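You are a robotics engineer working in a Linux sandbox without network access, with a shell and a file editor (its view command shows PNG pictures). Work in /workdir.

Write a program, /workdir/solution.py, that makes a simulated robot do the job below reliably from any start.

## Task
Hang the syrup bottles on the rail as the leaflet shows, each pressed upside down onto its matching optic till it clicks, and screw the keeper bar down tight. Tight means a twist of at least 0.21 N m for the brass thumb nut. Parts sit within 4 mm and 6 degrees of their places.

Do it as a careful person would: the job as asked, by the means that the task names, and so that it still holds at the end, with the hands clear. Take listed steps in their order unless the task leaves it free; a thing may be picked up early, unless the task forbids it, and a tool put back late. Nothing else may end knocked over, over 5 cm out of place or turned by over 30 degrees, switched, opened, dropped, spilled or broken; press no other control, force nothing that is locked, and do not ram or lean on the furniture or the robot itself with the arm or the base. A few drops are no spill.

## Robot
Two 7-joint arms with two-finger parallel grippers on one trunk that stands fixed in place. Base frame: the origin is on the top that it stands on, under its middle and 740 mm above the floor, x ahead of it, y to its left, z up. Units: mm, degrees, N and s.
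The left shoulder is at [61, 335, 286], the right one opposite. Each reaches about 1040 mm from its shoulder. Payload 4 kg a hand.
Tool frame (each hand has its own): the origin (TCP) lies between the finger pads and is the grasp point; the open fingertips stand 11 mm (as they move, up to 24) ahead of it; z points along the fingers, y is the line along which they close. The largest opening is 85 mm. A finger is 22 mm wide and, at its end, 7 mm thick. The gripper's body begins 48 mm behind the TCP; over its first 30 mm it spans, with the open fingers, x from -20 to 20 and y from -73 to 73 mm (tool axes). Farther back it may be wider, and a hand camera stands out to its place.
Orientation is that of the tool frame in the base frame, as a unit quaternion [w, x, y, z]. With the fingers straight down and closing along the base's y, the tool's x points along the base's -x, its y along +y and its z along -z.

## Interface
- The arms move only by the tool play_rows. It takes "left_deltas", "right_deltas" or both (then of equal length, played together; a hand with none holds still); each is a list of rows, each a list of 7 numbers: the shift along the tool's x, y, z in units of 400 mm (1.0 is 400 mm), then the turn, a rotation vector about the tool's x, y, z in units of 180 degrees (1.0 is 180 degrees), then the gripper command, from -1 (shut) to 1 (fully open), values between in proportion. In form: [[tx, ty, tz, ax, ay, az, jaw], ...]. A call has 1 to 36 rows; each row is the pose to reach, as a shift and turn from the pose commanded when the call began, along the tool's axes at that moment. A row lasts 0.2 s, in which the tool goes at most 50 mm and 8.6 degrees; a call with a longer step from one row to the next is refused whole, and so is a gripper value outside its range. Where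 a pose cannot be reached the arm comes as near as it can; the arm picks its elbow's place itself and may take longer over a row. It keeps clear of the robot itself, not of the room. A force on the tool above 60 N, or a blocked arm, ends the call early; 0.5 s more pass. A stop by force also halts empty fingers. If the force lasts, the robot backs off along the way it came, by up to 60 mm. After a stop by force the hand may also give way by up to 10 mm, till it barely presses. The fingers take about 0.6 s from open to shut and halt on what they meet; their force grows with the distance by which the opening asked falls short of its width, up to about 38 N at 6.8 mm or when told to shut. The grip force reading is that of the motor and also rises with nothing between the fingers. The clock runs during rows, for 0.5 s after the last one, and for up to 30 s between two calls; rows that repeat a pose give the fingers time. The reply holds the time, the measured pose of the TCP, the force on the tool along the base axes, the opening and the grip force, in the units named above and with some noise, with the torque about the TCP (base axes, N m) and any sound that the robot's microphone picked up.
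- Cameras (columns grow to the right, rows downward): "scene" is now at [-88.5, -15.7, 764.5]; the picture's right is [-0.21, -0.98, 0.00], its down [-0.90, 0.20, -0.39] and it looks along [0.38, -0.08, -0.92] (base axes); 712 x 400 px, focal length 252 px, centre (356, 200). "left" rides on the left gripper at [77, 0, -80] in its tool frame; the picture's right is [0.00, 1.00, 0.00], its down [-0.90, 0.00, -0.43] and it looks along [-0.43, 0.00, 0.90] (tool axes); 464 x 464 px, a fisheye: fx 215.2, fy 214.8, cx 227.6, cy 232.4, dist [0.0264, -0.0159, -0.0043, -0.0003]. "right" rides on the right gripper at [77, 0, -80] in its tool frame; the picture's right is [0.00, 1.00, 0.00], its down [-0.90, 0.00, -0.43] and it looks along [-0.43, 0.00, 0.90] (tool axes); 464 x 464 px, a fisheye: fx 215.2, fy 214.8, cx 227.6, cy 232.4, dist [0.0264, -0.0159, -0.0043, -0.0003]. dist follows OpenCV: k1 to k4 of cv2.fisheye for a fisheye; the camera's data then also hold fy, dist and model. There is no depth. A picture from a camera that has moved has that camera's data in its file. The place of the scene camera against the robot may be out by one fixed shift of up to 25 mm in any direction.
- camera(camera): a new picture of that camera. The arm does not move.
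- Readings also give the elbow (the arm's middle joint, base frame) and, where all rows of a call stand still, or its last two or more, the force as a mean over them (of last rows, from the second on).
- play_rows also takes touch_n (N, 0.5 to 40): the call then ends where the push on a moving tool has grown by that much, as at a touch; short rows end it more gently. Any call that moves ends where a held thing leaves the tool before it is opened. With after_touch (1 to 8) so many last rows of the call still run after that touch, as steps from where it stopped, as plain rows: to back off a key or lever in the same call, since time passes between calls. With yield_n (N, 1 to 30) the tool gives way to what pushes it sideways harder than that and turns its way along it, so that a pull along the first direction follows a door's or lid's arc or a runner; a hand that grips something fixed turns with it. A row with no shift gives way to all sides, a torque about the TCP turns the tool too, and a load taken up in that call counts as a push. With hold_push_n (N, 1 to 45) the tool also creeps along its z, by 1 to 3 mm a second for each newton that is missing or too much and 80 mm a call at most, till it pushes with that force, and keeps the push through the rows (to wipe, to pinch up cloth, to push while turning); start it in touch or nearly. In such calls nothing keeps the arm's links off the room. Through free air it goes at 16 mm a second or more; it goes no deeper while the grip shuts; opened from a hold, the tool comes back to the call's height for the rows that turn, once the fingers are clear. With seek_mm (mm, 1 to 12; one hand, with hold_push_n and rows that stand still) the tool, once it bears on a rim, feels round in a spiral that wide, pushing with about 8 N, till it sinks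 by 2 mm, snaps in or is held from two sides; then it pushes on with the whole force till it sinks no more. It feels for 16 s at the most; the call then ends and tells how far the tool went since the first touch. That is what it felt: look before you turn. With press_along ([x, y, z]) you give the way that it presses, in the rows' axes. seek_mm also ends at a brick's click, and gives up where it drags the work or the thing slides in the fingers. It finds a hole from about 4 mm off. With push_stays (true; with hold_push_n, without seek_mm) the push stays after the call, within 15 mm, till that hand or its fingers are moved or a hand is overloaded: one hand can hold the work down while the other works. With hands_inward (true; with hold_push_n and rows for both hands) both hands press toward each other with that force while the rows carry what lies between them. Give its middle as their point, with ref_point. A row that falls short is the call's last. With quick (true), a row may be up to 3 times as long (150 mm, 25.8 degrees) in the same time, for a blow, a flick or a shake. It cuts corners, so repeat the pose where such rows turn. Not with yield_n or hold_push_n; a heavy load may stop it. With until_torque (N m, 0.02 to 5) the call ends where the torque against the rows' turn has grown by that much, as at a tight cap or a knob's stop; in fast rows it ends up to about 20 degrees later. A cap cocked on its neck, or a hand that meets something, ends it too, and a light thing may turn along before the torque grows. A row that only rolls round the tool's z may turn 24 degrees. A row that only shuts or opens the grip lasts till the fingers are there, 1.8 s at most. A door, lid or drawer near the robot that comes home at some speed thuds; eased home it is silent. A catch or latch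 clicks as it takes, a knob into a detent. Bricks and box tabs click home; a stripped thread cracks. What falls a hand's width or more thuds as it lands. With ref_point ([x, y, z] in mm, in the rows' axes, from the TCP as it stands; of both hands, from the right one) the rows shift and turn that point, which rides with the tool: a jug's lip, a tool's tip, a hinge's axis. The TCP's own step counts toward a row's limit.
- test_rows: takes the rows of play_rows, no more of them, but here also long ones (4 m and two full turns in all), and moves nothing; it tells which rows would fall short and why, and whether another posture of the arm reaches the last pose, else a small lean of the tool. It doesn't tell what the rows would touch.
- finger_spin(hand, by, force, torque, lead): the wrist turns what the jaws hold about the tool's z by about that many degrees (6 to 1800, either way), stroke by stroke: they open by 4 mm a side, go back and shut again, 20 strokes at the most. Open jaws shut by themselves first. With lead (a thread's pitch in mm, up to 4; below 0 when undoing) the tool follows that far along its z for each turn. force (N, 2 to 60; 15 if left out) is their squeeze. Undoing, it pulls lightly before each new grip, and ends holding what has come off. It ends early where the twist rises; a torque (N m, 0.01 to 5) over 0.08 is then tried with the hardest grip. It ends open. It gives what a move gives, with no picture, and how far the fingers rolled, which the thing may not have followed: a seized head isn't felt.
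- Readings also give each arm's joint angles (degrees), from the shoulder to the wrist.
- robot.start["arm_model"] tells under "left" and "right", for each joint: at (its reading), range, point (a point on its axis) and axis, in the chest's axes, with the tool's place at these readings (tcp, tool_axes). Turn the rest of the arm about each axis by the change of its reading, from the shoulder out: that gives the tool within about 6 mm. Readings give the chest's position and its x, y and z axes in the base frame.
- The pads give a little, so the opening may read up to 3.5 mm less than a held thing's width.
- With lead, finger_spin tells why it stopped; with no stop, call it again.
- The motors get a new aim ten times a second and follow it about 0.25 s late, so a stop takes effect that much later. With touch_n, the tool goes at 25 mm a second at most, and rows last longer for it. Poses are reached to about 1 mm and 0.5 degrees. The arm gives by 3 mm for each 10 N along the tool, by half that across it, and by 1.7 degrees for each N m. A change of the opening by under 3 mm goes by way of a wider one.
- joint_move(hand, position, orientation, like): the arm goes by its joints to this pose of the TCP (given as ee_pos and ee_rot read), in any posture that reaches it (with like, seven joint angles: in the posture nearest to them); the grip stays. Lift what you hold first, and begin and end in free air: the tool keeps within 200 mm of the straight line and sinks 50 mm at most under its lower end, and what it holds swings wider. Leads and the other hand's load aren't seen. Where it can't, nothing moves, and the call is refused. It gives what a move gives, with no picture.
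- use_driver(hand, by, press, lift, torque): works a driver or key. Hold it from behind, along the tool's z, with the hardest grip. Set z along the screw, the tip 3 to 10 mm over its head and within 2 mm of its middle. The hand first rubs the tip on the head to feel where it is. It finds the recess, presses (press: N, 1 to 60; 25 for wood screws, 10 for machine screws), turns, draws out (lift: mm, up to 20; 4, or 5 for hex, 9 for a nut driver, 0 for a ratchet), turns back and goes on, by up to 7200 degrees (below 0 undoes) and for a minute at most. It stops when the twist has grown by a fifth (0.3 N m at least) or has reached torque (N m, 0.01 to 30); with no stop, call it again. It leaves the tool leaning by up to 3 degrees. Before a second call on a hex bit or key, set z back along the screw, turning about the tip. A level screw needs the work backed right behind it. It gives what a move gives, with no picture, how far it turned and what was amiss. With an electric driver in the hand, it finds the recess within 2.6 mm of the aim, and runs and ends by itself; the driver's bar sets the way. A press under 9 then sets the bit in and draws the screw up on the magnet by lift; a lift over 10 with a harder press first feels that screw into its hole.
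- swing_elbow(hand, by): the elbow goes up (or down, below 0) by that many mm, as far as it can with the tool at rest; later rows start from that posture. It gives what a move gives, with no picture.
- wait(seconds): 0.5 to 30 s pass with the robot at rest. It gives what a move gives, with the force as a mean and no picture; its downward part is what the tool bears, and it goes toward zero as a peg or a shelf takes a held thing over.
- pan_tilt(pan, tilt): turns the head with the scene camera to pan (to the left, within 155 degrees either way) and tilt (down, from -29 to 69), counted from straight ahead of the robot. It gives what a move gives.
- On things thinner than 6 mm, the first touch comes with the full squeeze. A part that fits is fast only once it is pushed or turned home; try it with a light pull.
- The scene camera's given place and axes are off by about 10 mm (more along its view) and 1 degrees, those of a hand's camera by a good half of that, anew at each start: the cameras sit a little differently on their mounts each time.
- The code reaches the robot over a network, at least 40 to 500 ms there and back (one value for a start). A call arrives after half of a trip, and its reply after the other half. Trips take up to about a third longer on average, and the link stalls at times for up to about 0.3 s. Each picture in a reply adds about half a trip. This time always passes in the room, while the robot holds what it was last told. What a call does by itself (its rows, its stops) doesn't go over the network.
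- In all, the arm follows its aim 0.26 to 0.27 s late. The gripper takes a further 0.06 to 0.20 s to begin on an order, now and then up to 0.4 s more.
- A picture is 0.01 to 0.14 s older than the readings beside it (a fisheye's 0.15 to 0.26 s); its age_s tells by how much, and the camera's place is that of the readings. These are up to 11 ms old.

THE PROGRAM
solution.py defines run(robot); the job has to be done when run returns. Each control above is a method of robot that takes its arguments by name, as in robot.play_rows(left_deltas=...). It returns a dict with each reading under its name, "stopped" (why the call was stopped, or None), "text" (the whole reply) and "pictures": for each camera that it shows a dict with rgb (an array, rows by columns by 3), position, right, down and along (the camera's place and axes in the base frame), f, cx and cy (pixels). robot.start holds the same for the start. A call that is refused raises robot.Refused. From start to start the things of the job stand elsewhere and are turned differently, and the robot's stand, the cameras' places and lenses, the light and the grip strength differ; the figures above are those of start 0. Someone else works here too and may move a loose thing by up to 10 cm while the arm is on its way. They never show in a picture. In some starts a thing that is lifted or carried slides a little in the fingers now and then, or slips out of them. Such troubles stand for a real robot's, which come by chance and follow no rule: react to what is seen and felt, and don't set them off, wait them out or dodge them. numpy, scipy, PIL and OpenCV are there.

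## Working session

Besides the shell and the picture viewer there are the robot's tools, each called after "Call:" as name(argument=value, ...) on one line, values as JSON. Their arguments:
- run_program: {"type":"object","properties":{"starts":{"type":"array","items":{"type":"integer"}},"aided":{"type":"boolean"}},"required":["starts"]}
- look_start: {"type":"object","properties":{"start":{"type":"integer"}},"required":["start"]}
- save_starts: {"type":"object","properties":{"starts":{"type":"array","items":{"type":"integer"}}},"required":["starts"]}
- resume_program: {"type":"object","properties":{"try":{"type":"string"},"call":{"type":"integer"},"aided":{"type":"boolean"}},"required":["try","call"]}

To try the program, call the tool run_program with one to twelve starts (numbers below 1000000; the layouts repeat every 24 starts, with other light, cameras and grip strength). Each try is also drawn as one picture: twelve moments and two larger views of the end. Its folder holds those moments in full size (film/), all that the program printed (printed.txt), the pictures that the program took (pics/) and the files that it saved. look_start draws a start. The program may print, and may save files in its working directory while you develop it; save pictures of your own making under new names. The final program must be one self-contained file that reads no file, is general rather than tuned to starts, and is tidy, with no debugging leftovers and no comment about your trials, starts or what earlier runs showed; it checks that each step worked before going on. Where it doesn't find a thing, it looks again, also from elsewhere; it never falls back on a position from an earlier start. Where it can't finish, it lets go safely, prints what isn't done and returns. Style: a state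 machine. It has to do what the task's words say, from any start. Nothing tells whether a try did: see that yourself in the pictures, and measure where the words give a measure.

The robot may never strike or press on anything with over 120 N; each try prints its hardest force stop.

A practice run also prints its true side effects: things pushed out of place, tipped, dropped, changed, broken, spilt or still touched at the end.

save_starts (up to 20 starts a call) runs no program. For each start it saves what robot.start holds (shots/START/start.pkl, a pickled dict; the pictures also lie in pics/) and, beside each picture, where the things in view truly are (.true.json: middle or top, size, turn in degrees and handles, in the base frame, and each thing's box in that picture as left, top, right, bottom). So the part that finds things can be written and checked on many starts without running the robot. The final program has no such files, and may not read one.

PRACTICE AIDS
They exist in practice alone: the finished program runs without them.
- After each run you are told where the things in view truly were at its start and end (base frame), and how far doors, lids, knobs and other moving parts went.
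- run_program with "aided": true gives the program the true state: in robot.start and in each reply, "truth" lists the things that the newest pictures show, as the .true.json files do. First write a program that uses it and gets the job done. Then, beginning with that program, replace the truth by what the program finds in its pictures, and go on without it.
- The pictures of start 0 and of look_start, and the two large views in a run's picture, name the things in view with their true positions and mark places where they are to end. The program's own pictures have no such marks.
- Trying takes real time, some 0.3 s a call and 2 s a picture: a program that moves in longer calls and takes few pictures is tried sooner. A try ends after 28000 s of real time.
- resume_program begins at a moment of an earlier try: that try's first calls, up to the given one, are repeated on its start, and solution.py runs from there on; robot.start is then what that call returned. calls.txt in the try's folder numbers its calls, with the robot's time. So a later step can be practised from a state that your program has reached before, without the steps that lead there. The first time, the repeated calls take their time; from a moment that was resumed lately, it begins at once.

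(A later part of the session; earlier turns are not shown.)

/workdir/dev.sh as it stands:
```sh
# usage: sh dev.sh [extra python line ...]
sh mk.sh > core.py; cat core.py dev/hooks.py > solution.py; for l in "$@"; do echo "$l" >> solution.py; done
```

```bash
cd /workdir; cat src/l_planner* src/m_rig* src/n_pilot* src/z_run*; cat dev/hooks.py
```

```text
PARKED = {"left": np.array([0.0, -12, 90, 88, 0, 90, 0]), "right": np.array([0.0, -12, 90, 88, 0, 90, 0])}
GOOD, NO_WAY = 8.0, -99.0


class Leg:
    """One carry: a hand takes the part by a grip and brings it to goal, a slot's seat or a place on the table."""

    def __init__(self, part, hand, grasp, grip, goal, slot=None):
        self.part, self.hand, self.grasp, self.grip, self.goal, self.slot = part, hand, grasp, grip, goal, slot
        self.misses = 0

    @property
    def up(self):
        """The way along which the part comes off its goal."""
        return self.goal[:3, 2] * np.sign(self.goal[2, 2]) if self.slot else EZ

    @property
    def rise(self):
        return OVERLAP[self.part.kind] + HOVER if self.slot else LIFT


class Planner:
    """Chooses hands, grips and postures, for a scene in which the idle arm is parked."""

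    def __init__(self, scene, arms):
        self.scene, self.arms, self.failures = scene, arms, []

    def space(self, hand, opening, part=None):
        other = HANDS[hand == HANDS[0]]
        idle = self.arms[other].balls(PARKED[other], FULL_OPENING)
        return Space(self.arms[hand], self.scene.around(part), idle, self.scene.wall, opening)

    def strokes(self, hand, part, opening, tools, rise, placing):
        """Rate the strokes that take the part up, or put it down, at these tool poses."""
        space = self.space(hand, opening, part)
        raised, back = shifted(tools, rise * EZ), tools @ pose(-BACK * EZ)
        stations = [tools, *((raised, back) if placing else (back, raised)), tools @ pose(-BACK / 2 * EZ)]
        return rate_strokes(space, stations)

    def merits(self, hand, part, grasp, places, rise=LIFT, grips=slice(None)):
        """The merit of each grip (columns) with the part at each place (rows)."""
        tools = places[:, None] @ grasp.grips[grips]
        _, first, same = np.unique(tools.reshape(-1, 16).round(3) + 0.0, axis=0, return_index=True, return_inverse=True)
        index, merit, _ = self.strokes(hand, part, grasp.opening, tools.reshape(-1, 4, 4)[first], rise, False)
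        best = np.full(len(first), NO_WAY)
        np.maximum.at(best, index, merit)
        merits = best[same].reshape(tools.shape[:2])
        for failed in (tool for name, tool in self.failures if name == hand):
            alike = np.einsum("...ij,ij", tools[..., :3, :3], failed[:3, :3]) > 2.85
            merits -= 10 * (alike & (norm(tools[..., :3, 3] - failed[:3, 3]) < 25))
        return merits

    def picks(self, part):
        def rate(grasps):
            return {(hand, grasp): self.merits(hand, part, grasp, part.at[None])[0] for hand in HANDS for grasp in grasps}

        picks = rate(grasps_of(part))
        if part.kind in CRAMPED and not is_fallen(part) and max(merits.max() for merits in picks.values()) < GOOD:
            picks.update(rate([CRAMPED[part.kind]]))
        return picks

    def goals(self, slot):
        return np.array([self.scene.seat(slot) @ upright(0, 0, 0, yaw) for yaw in SYMMETRIES.get(slot.kind, [0])])

    def places(self, slot, part=None):
        part = part or Thing(slot.kind, SHAPES[slot.kind], np.eye(4))
        return {(hand, grasp): self.merits(hand, part, grasp, self.goals(slot), OVERLAP[slot.kind] + HOVER)
                for hand in HANDS for grasp in GRASPS[slot.kind] if grasp.seats}

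    def direct(self, part, slot, picks, places):
        """The best single carry to the slot, with its merit."""
        best = (NO_WAY / 2, None)
        for (hand, grasp), merits in places.items():
            both = np.minimum(merits, picks[hand, grasp]) - grasp.costs
            i, j = np.unravel_index(both.argmax(), both.shape)
            if both[i, j] > best[0]:
                best = (both[i, j], Leg(part, hand, grasp, grasp.grips[j], self.goals(slot)[i], slot))
        return best

    def spots(self, part, near, count=14):
        """Roomy places on the table, spread out, the nearest to a point and to the stand first."""
        points = GROUND[::5, ::5].reshape(-1, 3)
        points = points[on_table(self.scene.stand, points, 90) & (points[:, 0] > 120)]
        room = np.minimum(clearance(self.scene.around(part), points + 10 * EZ), 110)
        worth = room - (norm(points - near) + norm(points - self.scene.stand.middle)) / 20
        chosen = []
        for point in points[room > 55][np.argsort(-worth[room > 55])]:
            if len(chosen) < count and all(norm(point - other) > 70 for other in chosen):
                chosen.append(point)
        return chosen

    def stops(self, part, spot, lies):
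        """The poses in which a part has room at this spot, lying in one of these ways."""
        poses = np.array([upright(*spot, yaw) @ lie for lie in lies for yaw in range(0, 360, 30)])
        balls = np.array(LOAD_BALLS[part.kind], float)
        centres = apply(poses, balls[:, :3])
        roomy = clearance(self.scene.around(part), centres) - balls[:, 3] > 25
        return poses[(roomy & on_table(self.scene.stand, centres, 60)).all(1)]

    def put_aside(self, leg, near):
        """A carry that puts the held part down on the table, upright if it can be; None if there is none."""
        part = leg.part
        on_side = [part.shape.resting(turn(EY, 90) @ turn(EZ, roll)) for roll in range(0, 360, 90)]
        over_fingers = [part.shape.resting(turn(EY, way) @ leg.grip[:3, :3].T) for way in (180, 150, -150)]
        for lies in ([np.eye(4)], on_side, over_fingers):
            stops = np.vstack([np.zeros((0, 4, 4))] + [self.stops(part, spot, lies) for spot in self.spots(part, near)])
            index, merit, _ = self.strokes(leg.hand, part, leg.grasp.opening, stops @ leg.grip, LIFT, placing=True)
            if len(index):
                best = index[(np.minimum(merit, 22) - norm(stops[index, :3, 3] - near) / 100).argmax()]
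                return Leg(part, leg.hand, leg.grasp, leg.grip, stops[best])
        return None

    def nudge(self, bar):
        """The best way to bring a hand astride a tipped bar; None if there is none."""
        (hand, grasp), merits = max(self.picks(bar).items(), key=lambda pick: (pick[1] - pick[0][1].costs).max())
        return Leg(bar, hand, grasp, grasp.grips[(merits - grasp.costs).argmax()], bar.at) if merits.max() > NO_WAY else None

    def by_table(self, part, picks, places):
        """The best carry to a place on the table, with its merit; given places, a second carry must reach one of them."""
        def shortlist(merits, grasp):
            worth = merits - grasp.costs
            return np.argsort(-worth)[:min(10, int((merits > NO_WAY).sum()))]

        places = {way: merits.max(0) for way, merits in places.items()}
        lies = [part.shape.resting(turn(EY, way)) for way in (90, -90)] if part.at[2, 2] < -0.7 else [np.eye(4)]
        best = (NO_WAY / 2, None)
        for spot in self.spots(part, part.middle):
            stops = self.stops(part, spot, lies)
            onward = np.full(len(stops), NO_WAY if places else 30.0)
            for (hand, grasp), merits in places.items():
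                some = shortlist(merits, grasp)
                if len(some) and len(stops):
                    worth = np.minimum(self.merits(hand, part, grasp, stops, grips=some), merits[some]) - grasp.costs[some]
                    onward = np.maximum(onward, worth.max(1))
            stops, onward = stops[onward > best[0]], onward[onward > best[0]]
            for (hand, grasp), merits in picks.items():
                some = shortlist(merits, grasp)
                if len(some) and len(stops):
                    worth = np.minimum(self.merits(hand, part, grasp, stops, grips=some), merits[some]) - grasp.costs[some]
                    worth = np.minimum(worth, onward[:, None]) + 0.1 * np.maximum(worth, onward[:, None])
                    i, j = np.unravel_index(worth.argmax(), worth.shape)
                    if worth[i, j] > best[0]:
                        best = (worth[i, j], Leg(part, hand, grasp, grasp.grips[some[j]], stops[i]))
            if best[0] > GOOD + 8:
                break
        return best

    def next_leg(self, slots, parts):
        """The next carry toward one of these slots, the hardest slot first; None if there is none."""
        if is_tipped(parts[0]):
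            return self.nudge(parts[0])
        picks = {part: self.picks(part) for part in parts}
        for part in filter(is_fallen, parts):
            _, leg = self.by_table(part, picks[part], {})
            if leg:
                return leg
        parts = [part for part in parts if not is_fallen(part)]
        places = {slot: self.places(slot, next((p for p in parts if slot.colour and p.colour == slot.colour), None))
                  for slot in slots}
        ease = {slot: max((m - way[1].costs).max() for way, m in places[slot].items()) for slot in slots}
        for slot in sorted((slot for slot in slots if ease[slot] > NO_WAY / 2), key=ease.get):
            fitting = [part for part in parts if part.colour == slot.colour]
            best = max([(NO_WAY / 2, None)] + [self.direct(part, slot, picks[part], places[slot]) for part in fitting],
                       key=lambda option: option[0])
            if best[0] < min(GOOD, ease[slot] - 6) and fitting:
                part = max(fitting, key=lambda p: max((m - way[1].costs).max() for way, m in picks[p].items()))
                detour = self.by_table(part, picks[part], places[slot])
                best = detour if detour[0] > best[0] + 8 else best
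            if best[1]:
                return best[1]
        return None
class Setback(Exception):
    """A step did not work out; the job takes stock and tries again."""


class Refusal(Setback):
    """There is no way to make a move; nothing was touched."""


class Hand:
    """One arm with its gripper and camera: what it reads, and the calls that move it."""

    def __init__(self, name, rig):
        self.name, self.rig, self.arm = name, rig, Arm(name, rig.robot.start)
        self.camera, self.opening = Camera(name), FULL_OPENING
        self.bias = np.zeros(3)

    def read(self, what):
        return np.array(self.rig.now[f"{self.name}_{what}"], float)

    @property
    def joints(self):
        return self.read("joint angles")

    @property
    def width(self):
        return float(self.read("gripper_width"))

    @property
    def gape(self):
        """The distance between the pads' faces, which give a little under a grip."""
        return self.width + (1.5 if self.opening == 0 else 0.0)

    @property
    def tool(self):
        return pose(self.read("ee_pos") + self.bias, Rotation.from_quat(np.roll(self.read("ee_rot"), -1)).as_matrix())

    @property
    def loaded(self):
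        return self.opening == 0 and self.width > 3

    def grips(self, width):
        return self.opening == 0 and abs(self.width - width) <= 3.5

    def view(self, picture):
        return View(picture, self.camera, gripper(self.name, self.gape))

    def picture(self):
        self.rig.call("wait", seconds=0.5)
        view = self.view(self.rig.call("camera", camera=self.name)["pictures"][self.name])
        self.bias = view.tool[:3, 3] - self.read("ee_pos")
        return view

    def play(self, ways, **options):
        """Play rows of shifts (mm) and turns (degrees) along the tool's axes. Returns why it stopped, if it did."""
        rows = [[*(way / np.repeat([400, 180], 3)).tolist(), self.opening / 42.5 - 1] for way in ways]
        return self.rig.call("play_rows", **{f"{self.name}_deltas": rows}, **options)["stopped"]

    def step(self, change, pace=25.0, rest=0, **options):
        """Move straight by change (a pose in the tool's frame), pace mm a row."""
        way = untwist(change)
        count = int(np.clip(max(norm(way[:3]) / pace, norm(way[3:]) / min(7.0, pace / 2)) + 1, 1, 36 - rest))
        return self.play(np.r_[np.arange(1, count + 1) / count, np.ones(rest)][:, None] * way, **options)

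    def shift(self, by, **options):
        return self.step(pose(np.asarray(by, float) @ self.tool[:3, :3]), **options)

    def move(self, goal, **options):
        """Move through free air to a pose."""
        stopped = self.step(inverse(self.tool) @ goal, **options)
        if stopped:
            raise Setback(f"the {self.name} hand was stopped: {stopped}")

    def home_in(self, goal, drop, askew):
        """Sink by stages to a pose from drop mm over it, taking out at each stage what the arm has missed."""
        for left in (drop, 0.66 * drop, 0.33 * drop, 0, 0, 0, 0):
            miss = untwist(inverse(self.tool) @ shifted(goal, left * EZ))
            if left == 0 and norm((self.tool - goal)[:2, 3]) < 0.3 and norm(miss[:3]) < 1 and norm(miss[3:]) < askew:
                return
            self.move(shifted(goal, left * EZ), pace=10, rest=1, touch_n=10)

    def open_to(self, opening):
        if opening != self.opening:
            self.opening = opening
            self.step(np.eye(4), rest=1)

    def press(self, force, down, path=np.zeros((10, 3)), **options):
        """Push along down with this force, while the tool goes through the shifts of path (base axes)."""
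        axes = self.tool[:3, :3]
        return self.play(np.hstack([path @ axes, 0 * path]), hold_push_n=force, press_along=(down @ axes).tolist(), **options)

    def spin(self, way, torque, most):
        """Turn a nut on (way 1) or off (-1) until that stops, by most degrees. Returns the degrees, and why it stopped."""
        rolled, stopped = 0.0, None
        while not stopped and rolled < most:
            reply = self.rig.call("finger_spin", hand=self.name, by=way * float(np.clip(most - rolled, 90, 1800)),
                                  lead=way * THREAD_PITCH, torque=torque)
            rolled, stopped = rolled + max(abs(reply.get("fingers rolled", 0)), 30), reply["stopped"]
        self.opening = 0 if self.read("finger_force") > 5 else self.width
        return rolled, stopped or ""

    def swing(self, goal, depth=0):
        """Go straight through joint space, in stretches short enough to leave the arm no choice."""
        start, width = self.joints, self.width
        count = int((np.abs(goal - start) / [45, 35, 45, 45, 60, 45, 100]).max()) + 1
        for i in range(1, count + 1):
            q = start + (goal - start) * i / count
            tool = self.arm.forward(q)[0][0]
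            try:
                reply = self.rig.call("joint_move", hand=self.name, position=tool[:3, 3].tolist(), like=q.tolist(),
                                      orientation=np.roll(Rotation.from_matrix(tool[:3, :3]).as_quat(), 1).tolist())
            except Refusal:
                if depth == 2:
                    raise
                self.swing((self.joints + q) / 2, depth + 1)
                self.swing(q, depth + 1)
                continue
            if reply["stopped"]:
                raise Setback(f"the {self.name} arm was stopped: {reply['stopped']}")
            if self.opening == 0 and not self.grips(width):
                raise Setback(f"the {self.name} hand's load has shifted")


class Rig:
    """The robot, with its newest readings."""

    def __init__(self, robot):
        self.robot, self.now, self.sounds = robot, robot.start, ""
        self.hands = {name: Hand(name, self) for name in HANDS}

    def call(self, control, **arguments):
        try:
            reply = getattr(self.robot, control)(**arguments)
        except self.robot.Refused as refusal:
            raise Refusal(f"{control} was refused: {refusal}") from refusal
        self.sounds += "".join(line for line in reply["text"].splitlines() if line.startswith("heard"))
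        if "left_ee_pos" in reply:
            self.now = reply
        return reply

    def other(self, hand):
        return self.hands[HANDS[hand.name == HANDS[0]]]
HEADROOM = 180.0


class Pilot:
    """Takes the arms through free space, one at a time, with the other one parked."""

    def __init__(self, rig, scene, planner):
        self.rig, self.scene, self.planner = rig, scene, planner
        self.rng = np.random.default_rng(0)
        self.unseen = [Thing("unseen", make_solid(((-400, 520), (-900, 450), (0, 255))), np.eye(4))]

    def space(self, hand):
        other = self.rig.other(hand)
        load = next(((t.kind, t.at) for t in self.scene.parts if t.hand == hand.name), None)
        return Space(hand.arm, self.scene.around() + self.unseen,
                     other.arm.balls(other.joints, other.width), self.scene.wall, max(hand.width, hand.opening), load)

    def travel(self, hand, postures):
        """Go to the first of these postures to which there is a way."""
        for posture in postures[:4]:
            path = self.space(hand).route(hand.joints, posture, self.rng)
            if path:
                with contextlib.suppress(Refusal):
                    for waypoint in path[1:]:
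                        hand.swing(waypoint)
                    return
        raise Refusal(f"the {hand.name} arm has no way to its goal")

    def park(self, hand):
        posture = np.r_[PARKED[hand.name][:6], np.clip(hand.joints[6], -120, 120)]
        if np.abs(hand.joints - posture)[:6].max() > 10:
            self.travel(hand, [posture])

    def engage(self, name):
        hand = self.rig.hands[name]
        self.park(self.rig.other(hand))
        return hand

    def withdraw(self, hand):
        """Draw an empty hand back, or else up, if that leads into the clear."""
        space, share = self.space(hand), np.linspace(0.3, 1, 4)[:, None]
        ways = (-BACK * hand.tool[:3, 2], BACK * EZ)
        gaps = [space.hand_gap(shifted(np.tile(hand.tool, (4, 1, 1)), share * way), cap=10.0).min() for way in ways]
        if max(gaps) >= min(0, space.hand_gap(hand.tool[None])[0]):
            hand.shift(ways[int(gaps[1] > gaps[0] + 2)], pace=10, touch_n=8)

    @staticmethod
    def effort(hand, postures):
        return np.abs(postures - hand.joints) @ [1, 1, 1, 1, 0.6, 0.6, 0.3] / 60

    def enter(self, hand, part, opening, tools, rise, placing):
        """Go to the entry of the best stroke to one of these tool poses; returns that pose's index."""
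        index, merit, postures = self.planner.strokes(hand.name, part, opening, tools, rise, placing)
        if not len(index):
            raise Setback(f"the {hand.name} hand has no room for the {part}")
        best = np.argsort(self.effort(hand, postures) - merit)
        best = best[index[best] == index[best[0]]]
        self.travel(hand, postures[best])
        return index[best[0]]

    def look_from(self, hand, tool):
        """A picture from this tool pose."""
        postures, _ = hand.arm.postures(tool[None])
        postures = postures[(hand.arm.room(postures) > 8) & (self.space(hand).gap(postures) > 15)]
        self.travel(hand, postures[np.argsort(self.effort(hand, postures))])
        return hand.picture()

    def look_at(self, point, distance, leans, worth):
        """A picture of a point from above the loose things; worth rates the directions from the point to the eye."""
        turns = np.array([grip((0, 0, 0), heading, lean, 0) for heading in range(0, 360, 20) for lean in leans])
        outward = -(turns @ MOUNT)[:, :3, 2]
        tools = shifted(turns, point + distance * outward - (turns @ MOUNT)[:, :3, 3])
        tools[:, 2, 3] = np.maximum(tools[:, 2, 3], HEADROOM + 15)
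        eyes = (tools @ MOUNT)[:, :3, 3]
        around = point + lattice((20, 20), (20, 20))
        others = [t for t in self.scene.around() if clearance([t], point) > 5]
        clear = np.array([1 - np.any([t.shape.hides(apply(inverse(t.at), around), apply(inverse(t.at), eye))
                                      for t in others], axis=0).mean() for eye in eyes])
        value = worth(unit(eyes - point)) + 40 * clear
        options = []
        for hand in self.rig.hands.values():
            space = self.planner.space(hand.name, FULL_OPENING)
            index, merit, postures = rate_strokes(space, [tools])
            rating = value[index] + np.minimum(merit, 24) - self.effort(hand, postures) - 30 * (space.gap(postures) < 20)
            options += [(rating[i], hand.name, postures[i]) for i in np.argsort(-rating)[:15:5]]
        for _, name, posture in sorted(options, key=operator.itemgetter(0), reverse=True):
            with contextlib.suppress(Refusal):
                hand = self.engage(name)
                hand.open_to(FULL_OPENING)
                self.travel(hand, [posture])
                return hand.picture()
        raise Refusal("no hand can look there")
def run(robot):
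    Job(robot).run()

# ---- development hooks
import time as _time, pickle as _pickle
np.set_printoptions(suppress=True, precision=1, linewidth=200)
_LOG = open('log.txt', 'w')
def _log(*a): print(*a, file=_LOG, flush=True)
def _near(T, p):
    j = _JOB[0]
    T = [t for t in T or [] if j.leg and j.leg.part.kind in t['name']]
    return sorted(T, key=lambda t: norm(np.array(t['centre']) - p))[:1]
_call = Rig.call
def _logged(self, control, **k):
    self.n = getattr(self, 'n', 0) + 1
    try: r = _call(self, control, **k)
    except Refusal as e:
        self.n -= 1; _log('   refused', control, e); raise
    opts = {a: b for a, b in k.items() if a in ('touch_n', 'hold_push_n', 'seek_mm', 'by', 'torque', 'until_torque')}
    h = k.get('hand') or k.get('camera') or ('left' if 'left_deltas' in k else 'right')
    extra = [l for l in r['text'].split('\n') if not l.startswith(('left_', 'right_', 'time', 'chest', 'head', 'truth', 'picture', 'stopped', 'left joints', 'right joints')) and l.strip()]
    if control == 'camera': self.truth = r.get('truth'); _log(f'   #{self.n} pic {h}', *[(t['centre'], t['yaw'], t.get('tilt', 0), t['foot_top_z']) for t in _near(self.truth, self.now[h + '_ee_pos'])])
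    elif control == 'finger_spin': _log(f'   #{self.n} spin', k['by'], np.array(r[h + '_ee_pos']), 'w', r[h + '_gripper_width'], r[h + '_finger_force'], {a: b for a, b in r.items() if not a.startswith(('left_', 'right_', 'text', 'truth', 'pictures', 'chest', 'head'))})
    elif opts or r['stopped'] or any('sound' in l or 'heard' in l for l in extra):
        _log(f'   #{self.n} {control} {opts} pos', np.array(r[h + '_ee_pos']), 'F', np.array(r[h + '_ft_force']), 'w', r[h + '_gripper_width'], '|', str(r['stopped']).replace('the force on the tool changed by as much as was asked; the commanded pose now lies on the row\'s line, as far along as the tool got', 'TOUCH'), '|', ' / '.join(extra)[:900])
    return r
Rig.call = _logged
def _state(name):
    f = getattr(Job, name)
    def g(self):
        _JOB[0] = self
        _log(f'{name} #{getattr(self.rig, "n", 0)} t={self.rig.now["time"]:.0f} cpu={_time.process_time():.0f} wall={_time.strftime("%M:%S")}', *([self.leg.part, self.leg.hand, self.leg.slot, np.array(getattr(self.leg, 'merit', 0)), 'z', (self.leg.goal @ self.leg.grip)[:3, 2] * 10] if name == 'approach' else []))
        if name == 'choose':
            S = self.scene
            _pickle.dump(dict(things=[(t.kind, t.at, t.colour) for t in S.things[4:]], slots=[(s.kind, s.y, s.colour, S.parts.index(s.part) if s.part else None) for s in S.slots],
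                 cams={n: (h.camera.mount, h.camera.table_hue) for n, h in self.rig.hands.items()}, labelled=[S.parts.index(p) for p in self.labelled if p in S.parts]), open(f'state_{getattr(self.rig, "n", 0)}.pkl', 'wb'))
            if STOP and S.next_slots and S.next_slots[0].kind == STOP: return None
        return f(self)
    setattr(Job, name, g)
_JOB = [None]
for _n in [n for n, v in vars(Job).items() if n in 'survey search choose read_label approach reach level grasp carry set_down align insert screw release settle inspect finish recover'.split()]: _state(_n)
_pic = Hand.picture
def _picture(self):
    v = _pic(self); j = _JOB[0]
    _pickle.dump(dict(things=[(t.kind, t.at, t.colour, t.hand) for t in j.scene.things[4:]], mount=self.camera.mount, hue=self.camera.table_hue, gape=self.gape, hand=self.name,
                      part=j.scene.things[4:].index(j.leg.part) if j.leg and j.leg.part in j.scene.things else None, truth=self.rig.truth), open(f'pic_{self.rig.n}.pkl', 'wb'))
    return v
Hand.picture = _picture
def _wrap(name):
    f = globals()[name]
    def g(part, *a, **k):
        r = f(part, *a, **k)
        if r[0] is not None and name.startswith('follow'): _log(f'   {name} {part} {r[1]:.2f} change', untwist(inverse(part.pivot) @ r[0].at @ inverse(part.at) @ part.pivot))
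        else: _log(f'   {name} {part} {r[1]:.2f}', r[0].middle if r[0] else None)
        return r
    globals()[name] = g
for _n in ('follow_part', 'follow_held', 'find_part', 'find_bar'): _wrap(_n)
_sight = Job.sight
def _sight2(self):
    r = _sight(self)
    _log('   sight: move', r[:3, 3] - self.hand.tool[:3, 3], 'seat off', (r @ self.leg.part.at - self.leg.goal)[:3, 3], 'in hand', untwist(self.leg.part.at @ self.leg.grip), 'home', r[:3, 3] - self.hand.bias)
    return r
Job.sight = _sight2
_sm = seated_merit
def seated_merit(*a):
    r = _sm(*a); _log(f'   seated {r:.2f}'); return r
_ttl = turn_to_label
def turn_to_label(*a):
    r = _ttl(*a); _log(f'   label {r[0]} {yaw_of(r[0].at) - 90:.1f} {r[1]:.2f}'); return r
_ins = Job.insert
def _ins2(self):
    try: return _ins(self)
    finally: self.home is None or _log('   proud %.1f' % self.proud(), 'off', (self.hand.tool - self.home)[:2, 3], 'tool', untwist(inverse(self.home) @ self.hand.tool)[:3])
Job.insert = _ins2
_print = print
def print(*a, **k):
    _print(*a, **k)
    if 'file' not in k: _log('PRINT', *a)
STOP = None
def resume(path, n0):
    def run(robot):
        d = _pickle.loads(path); job = Job(robot); S = job.scene
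        T = [Thing(k, SHAPES[k], at, c) for k, at, c in d['things']]
        S.set_stand(T[0], {'green': 88.0, 'yellow': 0.0, 'red': -88.0})
        S.fixtures += [t for t in T if t.kind in ('leaflet', 'rest')]; S.parts = [t for t in T if t.kind not in ('stand', 'leaflet', 'rest')]
        for s, (_, _, _, i) in zip(S.slots, d['slots']): s.part = None if i is None else S.parts[i]
        for n, (m, hue) in d['cams'].items():
            h = job.rig.hands[n]; h.camera.mount, h.camera.table_hue = m, hue; h.opening = min(85.0, round(h.width))
        job.labelled = [S.parts[i] for i in d['labelled']]; job.missing = []; job.pilot.unseen = []
        job.rig.n = n0; job.survey = job.choose; job.run()
    return run
_home_in = Hand.home_in
def _home_in2(self, goal, *a):
    n = self.rig.n; _home_in(self, goal, *a); _log('   home_in', self.rig.n - n, (self.tool - goal)[:3, 3], untwist(inverse(goal) @ self.tool)[3:])
Hand.home_in = _home_in2
ONLY = None
_set_stand = Scene.set_stand
def _set_stand2(self, stand, order):
    _set_stand(self, stand, order); self.order = order
    if ONLY: self.slots = [s for s in self.slots if s.kind in ONLY]
Scene.set_stand = _set_stand2
```

```bash
cd /workdir; grep -n -A8 "def grip_frame" src_021/g_grasp.py; cat dev/ld.py dev/ed.py res.sh lg; ls runs | tail -40; for f in runs/*/log.txt; do echo $f $(grep -c "^approach" $f) $(grep -h "PRINT" $f | cut -c1-90 | tr '\n' '|' | cut -c1-300); done
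```

```text
from dev.dv import *
import re,os
def pics(run):
    P=sorted(glob.glob(f'runs/{run}/pics/*t.png'),key=lambda p:int(os.path.basename(p).split('_')[0])); P=[p for p in P if not os.path.basename(p).startswith('000')]
    N=sorted(int(re.findall(r'pic_(\d+)',f)[0]) for f in glob.glob(f'runs/{run}/pic_*.pkl'))
    return dict(zip(N[::-1],P[::-1])) if int(run[:3])<21 else dict(zip(N,P[len(P)-len(N):] if len(P)>len(N)+1 else P))
def load(run,n):
    d=pickle.load(open(f'runs/{run}/pic_{n}.pkl','rb')); c=Camera(d['hand']); c.mount,c.table_hue=d['mount'],d['hue']
    v=View(V.load(pics(run)[n]),c,gripper(d['hand'],d['gape']))
    T=[Thing(k,SHAPES[k],at,col,h) for k,at,col,h in d['things']]
    return v,robot_body()+T,(T[d['part']] if d['part'] is not None else None),d
def crop(v,t,w=70,h=None):
    c=v.project(apply(v.place_of(t),t.shape.middle)).astype(int); h=h or w
    x,y=np.clip(c[0]-w,0,464-2*w),np.clip(c[1]-h,0,464-2*h); return (x,y,x+2*w,y+2*h)
def pair(v,T,cr,s=3,gam=.55):
    return [draw(v,[],s,cr,gam,False),draw(v,T,s,cr,gam)]
def load2(run,n):
    v,T,p,d=load(run,n); f=f'dev/scenes/cal_{run}.pkl'
    if os.path.exists(f):
        C,sa=pickle.load(open(f,'rb')); v.camera.mount=C[v.hand][0]
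    return v,T,p,d
def truth_of(p,d,v):
    m=apply(v.place_of(p),p.shape.middle); T=[t for t in d['truth'] or [] if p.kind in t['name']]
    return min(T,key=lambda t:norm(np.array(t['centre'])-m)) if T else None
def sub(f,a,b,n=1):
    f='src/'+f+'.py' if '/' not in f else f
    s=open(f).read(); assert s.count(a)>=1,(f,a); open(f,'w').write(s.replace(a,b) if n==0 else s.replace(a,b,n))
def cut(f,a,b,new):
    f='src/'+f+'.py' if '/' not in f else f
    s=open(f).read(); i=s.index(a); j=s.index(b,i) if b else len(s); open(f,'w').write(s[:i]+new+s[j:])
# usage: sh res.sh RUN CALL [lines]
r=$1; n=$2; shift; shift
sh dev.sh "$@"; python -c "print('run = resume(%r, $n)' % open('runs/$r/state_$n.pkl','rb').read())" >> solution.py
#!/bin/sh
# lg RUN FROM TO [width] : the log between two call numbers
python3 - "$@" <<'P'
import sys,re,glob
run=glob.glob('runs/'+sys.argv[1])[0]; a,b=int(sys.argv[2]),int(sys.argv[3]); w=int(sys.argv[4]) if len(sys.argv)>4 else 170; n=0; last=None
for l in open(run+'/log.txt'):
    m=re.search(r'#(\d+)',l); n=int(m[1]) if m else n
    if not a<=n<=b or re.match(r'(release|grasp|inspect|align|insert|reach|settle|choose|set_down) |   (follow_held|home_in)',l): continue
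    l=re.sub(r' +',' ',l.rstrip()).replace('[ ','[').replace(' ]',']').replace('play_rows ','').replace('| None |','').replace('stopped in row ','').replace('; the commanded pose is now the measured one','').replace('it sank and bears again, or is held from two sides','SANK').replace('hold_push_n','push').replace("'",'')
    l=re.sub(r' cpu=\d+ wall=\S+','',l); l=re.sub(r'the \w+ tool went since the first touch:','went',l); l=re.sub(r'\(\w+ hand\)','',l)
    if l!=last: print(l[:w])
    last=l
P
010_start48
010_start49
010_start50
010_start51
010_start52
010_start53
010_start54
010_start55
010_start56
010_start57
010_start58
010_start59
011_start50
012_start50
013_start50
014_start50
015_start50
016_start50
017_start50
018_start52
019_start55
019_start57
020_start53
020_start54
020_start55
020_start56
020_start58
020_start59
021_start60
021_start61
021_start62
021_start63
021_start64
021_start65
021_start66
021_start67
021_start68
021_start69
021_start70
021_start71
runs/011_start50/log.txt 2 PRINT Setback: the bracket did not go home.|PRINT Giving up: no recovery.|
runs/012_start50/log.txt 0
runs/013_start50/log.txt 5 PRINT Setback: the red optic did not go home.|PRINT Giving up: no recovery.|
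runs/014_start50/log.txt 9
runs/015_start50/log.txt 1 PRINT Setback: the sleeve did not go home.|PRINT Giving up: no recovery.|
runs/016_start50/log.txt 2 PRINT Setback: the sleeve is not seen in the hand.|PRINT Giving up: no recovery.|
runs/017_start50/log.txt 4 PRINT Setback: the fingers did not close on the nut.|PRINT Giving up: no recovery.|
runs/018_start52/log.txt 1 PRINT Giving up: no hand can bring the left sleeve to its place.|
runs/019_start55/log.txt 4 PRINT Setback: the left arm was stopped: stopped (left hand): the held thing left the tool|PRINT Giving up: no recovery.|
runs/019_start57/log.txt 3 PRINT Setback: the fingers did not close on the bar.|PRINT Giving up: no recovery.|
runs/020_start53/log.txt 5 PRINT Done.|
runs/020_start54/log.txt 3 PRINT Setback: the bar did not go home.|PRINT Giving up: no recovery.|
runs/020_start55/log.txt 3 PRINT Setback: the bar did not go home.|PRINT Giving up: no recovery.|
runs/020_start56/log.txt 5 PRINT Done.|
runs/020_start58/log.txt 5 PRINT Done.|
runs/020_start59/log.txt 35 PRINT The sleeve is not where it was.|PRINT The sleeve is not where it was.|PRINT The sleeve is not where it was.|PRINT The sleeve is not where it was.|PRINT The sleeve is not where it was.|PRINT The sleeve is not where it was.|PRINT The sleeve is not where it was.|PRINT The sleeve is not where it w
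runs/021_start60/log.txt 0
runs/021_start61/log.txt 0
runs/021_start62/log.txt 20 PRINT Trouble: the bracket did not go home.|PRINT Done: the bottles hang, and both nuts are tight.|
runs/021_start63/log.txt 0
runs/021_start64/log.txt 0
runs/021_start65/log.txt 0
runs/021_start66/log.txt 0
runs/021_start67/log.txt 0
runs/021_start68/log.txt 0
runs/021_start69/log.txt 0
runs/021_start70/log.txt 14 PRINT Trouble: the fingers met something on their way to the bracket.|PRINT Trouble: the left arm was stopped: stopped (left hand): the held thing left the tool|PRINT The yellow bottle has left the fingers.|PRINT Trouble: joint_move was refused: it found no way there; nothing moved.|PRINT Trouble: j
runs/021_start71/log.txt 14 PRINT Trouble: the bracket did not go home.|PRINT Trouble: the bracket did not go home.|PRINT Trouble: the green optic did not go home.|PRINT Trouble: the green optic did not go home.|PRINT Trouble: the green optic did not go home.|PRINT Trouble: the fingers no longer hold the green bottle.|PRINT Th
```

```bash
cd /workdir; grep -n "grip_frame" -r src_021/*.py | head -3; grep -A6 "def grip_frame" -r src_021; ./lg 021_start71 0 345 200 | grep -v "follow_part\|find_part\|pic \|seated" | head -120
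```

```text
src_021/l_planner.py:22:def grip_frame(part):
src_021/l_planner.py:66:            return {(hand, grasp): self.merits(hand, part, grasp, grip_frame(part)[None])[0]
src_021/p_job.py:158:        planned = grip_frame(leg.part) @ leg.grip
src_021/l_planner.py:def grip_frame(part):
src_021/l_planner.py-    """The frame to which a part's grips refer: its own, but level for a bar that lies tipped."""
src_021/l_planner.py-    if part.kind != "bar":
src_021/l_planner.py-        return part.at
src_021/l_planner.py-    return upright(*part.middle, yaw_of(part.at @ upright(0, 0, 0, 90)) - 90) @ upright(0, 0, -BAR_THICKNESS / 2)
src_021/l_planner.py-
src_021/l_planner.py-
survey #0 t=0
 label green bottle -76.9 0.84
 label yellow bottle -82.5 0.82
 label red bottle -67.7 0.75
 find_bar bar 0.80 [423.1 -207.4 15.9]
search #32 t=67
approach #32 t=67 bracket right None [10.3 7.3] z [0. 0. -10.]
 #42 {touch_n: 5} pos [358.7 -520.8 39.3] F [-0.4 -0.2 0.1] w 54.2 
carry #44 t=118
 refused joint_move joint_move was refused: it found no way there; nothing moved
 #53 {touch_n: 3} pos [382.3 -521.9 38.3] F [0.4 0.1 0.7] w 36.8 | 9 : TOUCH |
approach #57 t=147 bracket right right bracket [7.3 7.3] z [-7.7 0. -6.4]
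 #66 {touch_n: 5} pos [398.8 -507.4 36.8] F [-0.6 -0.9 0.4] w 51.5 
carry #68 t=174
 sight: move [1.9 0.2 -57.9] seat off [0. 0. 0.] in hand [-1. 0. 0.2 -0. -0.4 0.] home [184.3 -327.2 82.2]
 sight: move [-0.5 0.9 -43.4] seat off [0. 0. -0.] in hand [-1.1 0. -0.1 -0. -0.4 0.] home [184.2 -327.4 81.7]
 #84 {touch_n: 4} pos [186.2 -327.8 117.3] F [1.8 -2.5 1.7] w 34.6 | 2 : TOUCH |
 #85 {push: 15, seek_mm: 4} pos [184.5 -328. 101.8] F [-1. -0.5 1.2] w 33.8 | 8 : SANK | went [-1.3, -0.3, -15.7]
 #86 {touch_n: 25} pos [184.4 -328.5 138.5] F [-0.1 -0.6 -1.7] w 33.8 
 proud 56.8 off [0.2 -1.1] tool [-43.1 1.1 -37.]
PRINT Trouble: the bracket did not go home.
recover #86 t=220
carry #86 t=220
 sight: move [1.4 1. -57.3] seat off [0. 0. 0.] in hand [-0.9 0. 0. -0. -0.4 0.] home [184.1 -327. 82.2]
 sight: move [-0.2 -0.3 -44.4] seat off [0. 0. -0.] in hand [-1.1 0. -0. -0. -0.5 0.] home [184.6 -327.3 81.9]
 #100 {touch_n: 4} pos [185.8 -327.9 117.5] F [0.9 -4.1 0.8] w 33.8 | 3 : TOUCH |
 #101 {push: 15, seek_mm: 4} pos [180.2 -326.9 85.2] F [0.4 0.4 2.1] w 33.8 | 8 : SANK | went [-5.6, 0.4, -32.0]
 #102 {touch_n: 25} pos [179.2 -327.2 138.2] F [-0.1 -0.1 0.4] w 33.8 
 proud 56.3 off [-5.4 0.1] tool [-46.4 -0.1 -32.5]
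PRINT Trouble: the bracket did not go home.
recover #102 t=255
carry #102 t=255
 sight: move [1.2 0.2 -58.1] seat off [0. 0. 0.] in hand [-0.9 0. 0. -0. -0.4 0.] home [184.5 -327.1 82.]
 sight: move [-0.8 0.5 -44.2] seat off [0. 0. -0.] in hand [-1. 0. -0. -0. -0.5 0.] home [184.3 -327.3 81.7]
 #116 {touch_n: 4} pos [184. -327.6 117.5] F [-1.7 -1.8 0.4] w 33.8 | 2 : TOUCH |
 #117 {push: 15, seek_mm: 4} pos [180.1 -328.4 83.7] F [-1.2 0.4 2.8] w 33.8 | 8 : SANK | went [-4.1, -1.2, -33.5]
 proud 2.0 off [-4.2 -1.1] tool [-4.3 1.1 1.9]
approach #121 t=290 bracket left middle bracket [23.6 29.7] z [-0. -1.7 -9.8]
 #133 {touch_n: 5} pos [277.4 -16.8 38.8] F [0.1 -0.3 -0.6] w 54.7 
carry #135 t=324
 sight: move [-1. -0.1 -56.9] seat off [0. 0. 0.] in hand [-0.5 0. -0.7 -0. -0.1 0.] home [157.2 -238. 85.]
 sight: move [0.2 0.2 -44.1] seat off [0. 0. 0.] in hand [-0.6 0. -0.6 -0. -0.2 0.] home [156.9 -237.8 84.9]
 #152 {touch_n: 4} pos [157.2 -238.2 85.1] F [-1.5 -1.7 1.3] w 37.1 | 13 : TOUCH |
 #153 {push: 15} pos [157.1 -238.5 84.9] F [-2. 1.6 15.4] w 37.1 
 proud -0.0 off [0.2 -0.7] tool [-0.7 0.2 0.1]
approach #157 t=366 bracket right None [26.6 30.] z [-3.4 0. -9.4]
 #170 {touch_n: 5} pos [220.2 -499.6 38.7] F [0.6 -0.5 -0.5] w 54.5 
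carry #172 t=407
 #179 {touch_n: 3} pos [326. -200.4 38.6] F [-0.7 0.5 -1.] w 36.8 | 9 : TOUCH |
approach #183 t=426 bracket left left bracket [28.4 30.] z [-0. -0. -10.]
 #192 {touch_n: 5} pos [320.1 -200.9 39.4] F [-0.2 0.8 0.1] w 54.7 
carry #194 t=459
 sight: move [-1.1 1.2 -57.7] seat off [0. 0. -0.] in hand [1.6 0. -0.7 -0. 0.2 0.] home [157.3 -150.4 84.9]
 sight: move [0.8 -0.2 -43.6] seat off [0. 0. 0.] in hand [1.5 0. -0.7 -0. 0.2 0.] home [157.2 -150.9 85.1]
 #209 {touch_n: 4} pos [157.2 -150. 85.6] F [-0.3 0.2 0.3] w 36.9 | 13 : TOUCH |
 #210 {push: 15} pos [157.3 -150.2 85.4] F [-0.8 5.2 15.5] w 36.9 
 proud 0.3 off [0.1 0.7] tool [-0.7 -0.1 -0.3]
approach #214 t=494 red optic right red optic [18.4 18.4] z [-7.1 0. -7.1]
 #225 {touch_n: 5} pos [271.1 -641.2 63.4] F [-0.4 0.1 0.] w 59.2 
carry #227 t=539
 sight: move [1.1 -1.5 -43.7] seat off [-0.1 -1.3 0.1] in hand [-1.6 0. 2.5 0. 0.1 0.] home [205.9 -328.6 84.1]
 sight: move [1. 1.2 -32.1] seat off [-0.5 -0.7 0.] in hand [-1.7 0. 2.4 0. 0.1 0.] home [205.6 -328.3 84.]
 #243 {touch_n: 4} pos [206.1 -328.3 85.] F [1.7 0. -0.9] w 42.1 | 10 : TOUCH |
 #244 {push: 10} pos [206.4 -328.3 84.1] F [1.9 0.6 9.] w 42.1 
 proud 0.1 off [0.8 -0.] tool [-0.5 -0. -0.7]
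approach #248 t=575 green optic right green optic [18.6 20.7] z [-4.8 1.3 -8.7]
 #256 {touch_n: 5} pos [377.9 -657.9 60.9] F [0.5 -0.3 0.1] w 59.6 
carry #258 t=610
 sight: move [-0.4 1.5 -45.2] seat off [0.2 0.8 -0.] in hand [1.9 0. 0.8 0. -0.1 -0.] home [203.1 -150.9 83.6]
 sight: move [0. 1.3 -31.8] seat off [0.2 1.3 -0.] in hand [2. 0. 0.7 0. -0.1 -0.] home [202.9 -150.5 83.7]
 #273 {touch_n: 4} pos [204.3 -150.4 109.5] F [1. 0. 1.2] w 41.0 | 2 : TOUCH |
 #274 {push: 10, seek_mm: 4} pos [203.8 -152.5 95.9] F [0.5 -0.1 1.] w 41.0 | 8 : SANK | went [-0.6, -2.3, -13.3]
 #275 {touch_n: 25} pos [204.4 -153. 128.3] F [1.1 -1.2 -1.1] w 41.0 
 proud 44.6 off [1.5 -2.5] tool [-20.4 2. -39.7]
PRINT Trouble: the green optic did not go home.
recover #275 t=647
carry #275 t=647
 sight: move [6.4 0.2 -39.2] seat off [0.2 1.4 -0.] in hand [-1. 0. 9.7 0. -0.1 -0.] home [209.9 -152.1 89.9]
 sight: move [-2.2 -1.1 -34.4] seat off [0. -0.4 0.] in hand [1. 0. 6.6 0. 0.2 -0.] home [206.9 -153.1 88.3]
 #289 {touch_n: 4} pos [206.2 -153.1 113.4] F [-3.3 -0.2 0.] w 41.0 | 2 : TOUCH |
 #290 {push: 10, seek_mm: 4} pos [206.6 -152.9 103.8] F [-1.3 -0.4 1.7] w 41.0 | 8 : SANK | went [-0.6, 0.1, -8.6]
 #291 {touch_n: 25} pos [207.1 -153.7 133.3] F [0.3 0. -0.2] w 41.0 
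 proud 45.0 off [0.2 -0.6] tool [-22.4 0.6 -39.1]
PRINT Trouble: the green optic did not go home.
recover #291 t=674
carry #291 t=674
 sight: move [2.9 0. -39.4] seat off [0.1 -0.2 0.3] in hand [1.4 0. 6.9 0. 0.2 -0.] home [206.4 -152.7 88.6]
 sight: move [0.5 0.2 -32.2] seat off [0.3 0.8 0.3] in hand [1.5 0. 7.1 0. 0.1 -0.] home [206.5 -151.6 89.]
 #305 {touch_n: 4} pos [206.5 -152.4 108.] F [-0.2 -0.6 0.] w 41.0 | 4 : TOUCH |
 #306 {push: 10, seek_mm: 4} pos [203. -152.4 97.7] F [0. -0.7 1.9] w 41.0 | 8 : SANK | went [-3.5, 0.0, -9.7]
 #307 {touch_n: 25} pos [203.8 -151.5 135.1] F [-0.9 0.4 -1.6] w 41.0 
 proud 46.1 off [-2.7 0.1] tool [-25.3 0.6 -38.6]
PRINT Trouble: the green optic did not go home.
recover #307 t=707
carry #307 t=707
 #312 {touch_n: 3} pos [325.9 -200.4 67.9] F [0.6 -0.3 2.] w 41.0 | 9 : TOUCH |
approach #316 t=728 green optic right green optic [20.7 20.7] z [-4.8 1.3 -8.7]
 #323 {touch_n: 5} pos [327.3 -200.3 61.6] F [0.6 -0.6 0.8] w 59.2 
carry #325 t=761
 sight: move [1.5 -0.7 -45.9] seat off [-0.4 -0.5 0.1] in hand [0.7 0. 1.4 0. 0.1 0.] home [204.8 -152.8 82.9]
 sight: move [2.8 0.7 -31.3] seat off [1.5 -0.2 -0.] in hand [0.6 0. 1.6 0. 0. 0.] home [207. -153. 82.9]
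 #339 {touch_n: 4} pos [206.4 -151.9 81.4] F [0.6 -0.5 -0.6] w 41.6 
 #340 {push: 10} pos [206.5 -151.9 69.8] F [-0.9 -1.2 9.9] w 41.6 
 proud -13.1 off [-0.5 1.1] tool [-5.9 0.9 11.7]
approach #344 t=791 yellow optic left yellow optic [14.7 29.9] z [-7.1 0. -7.1]
```

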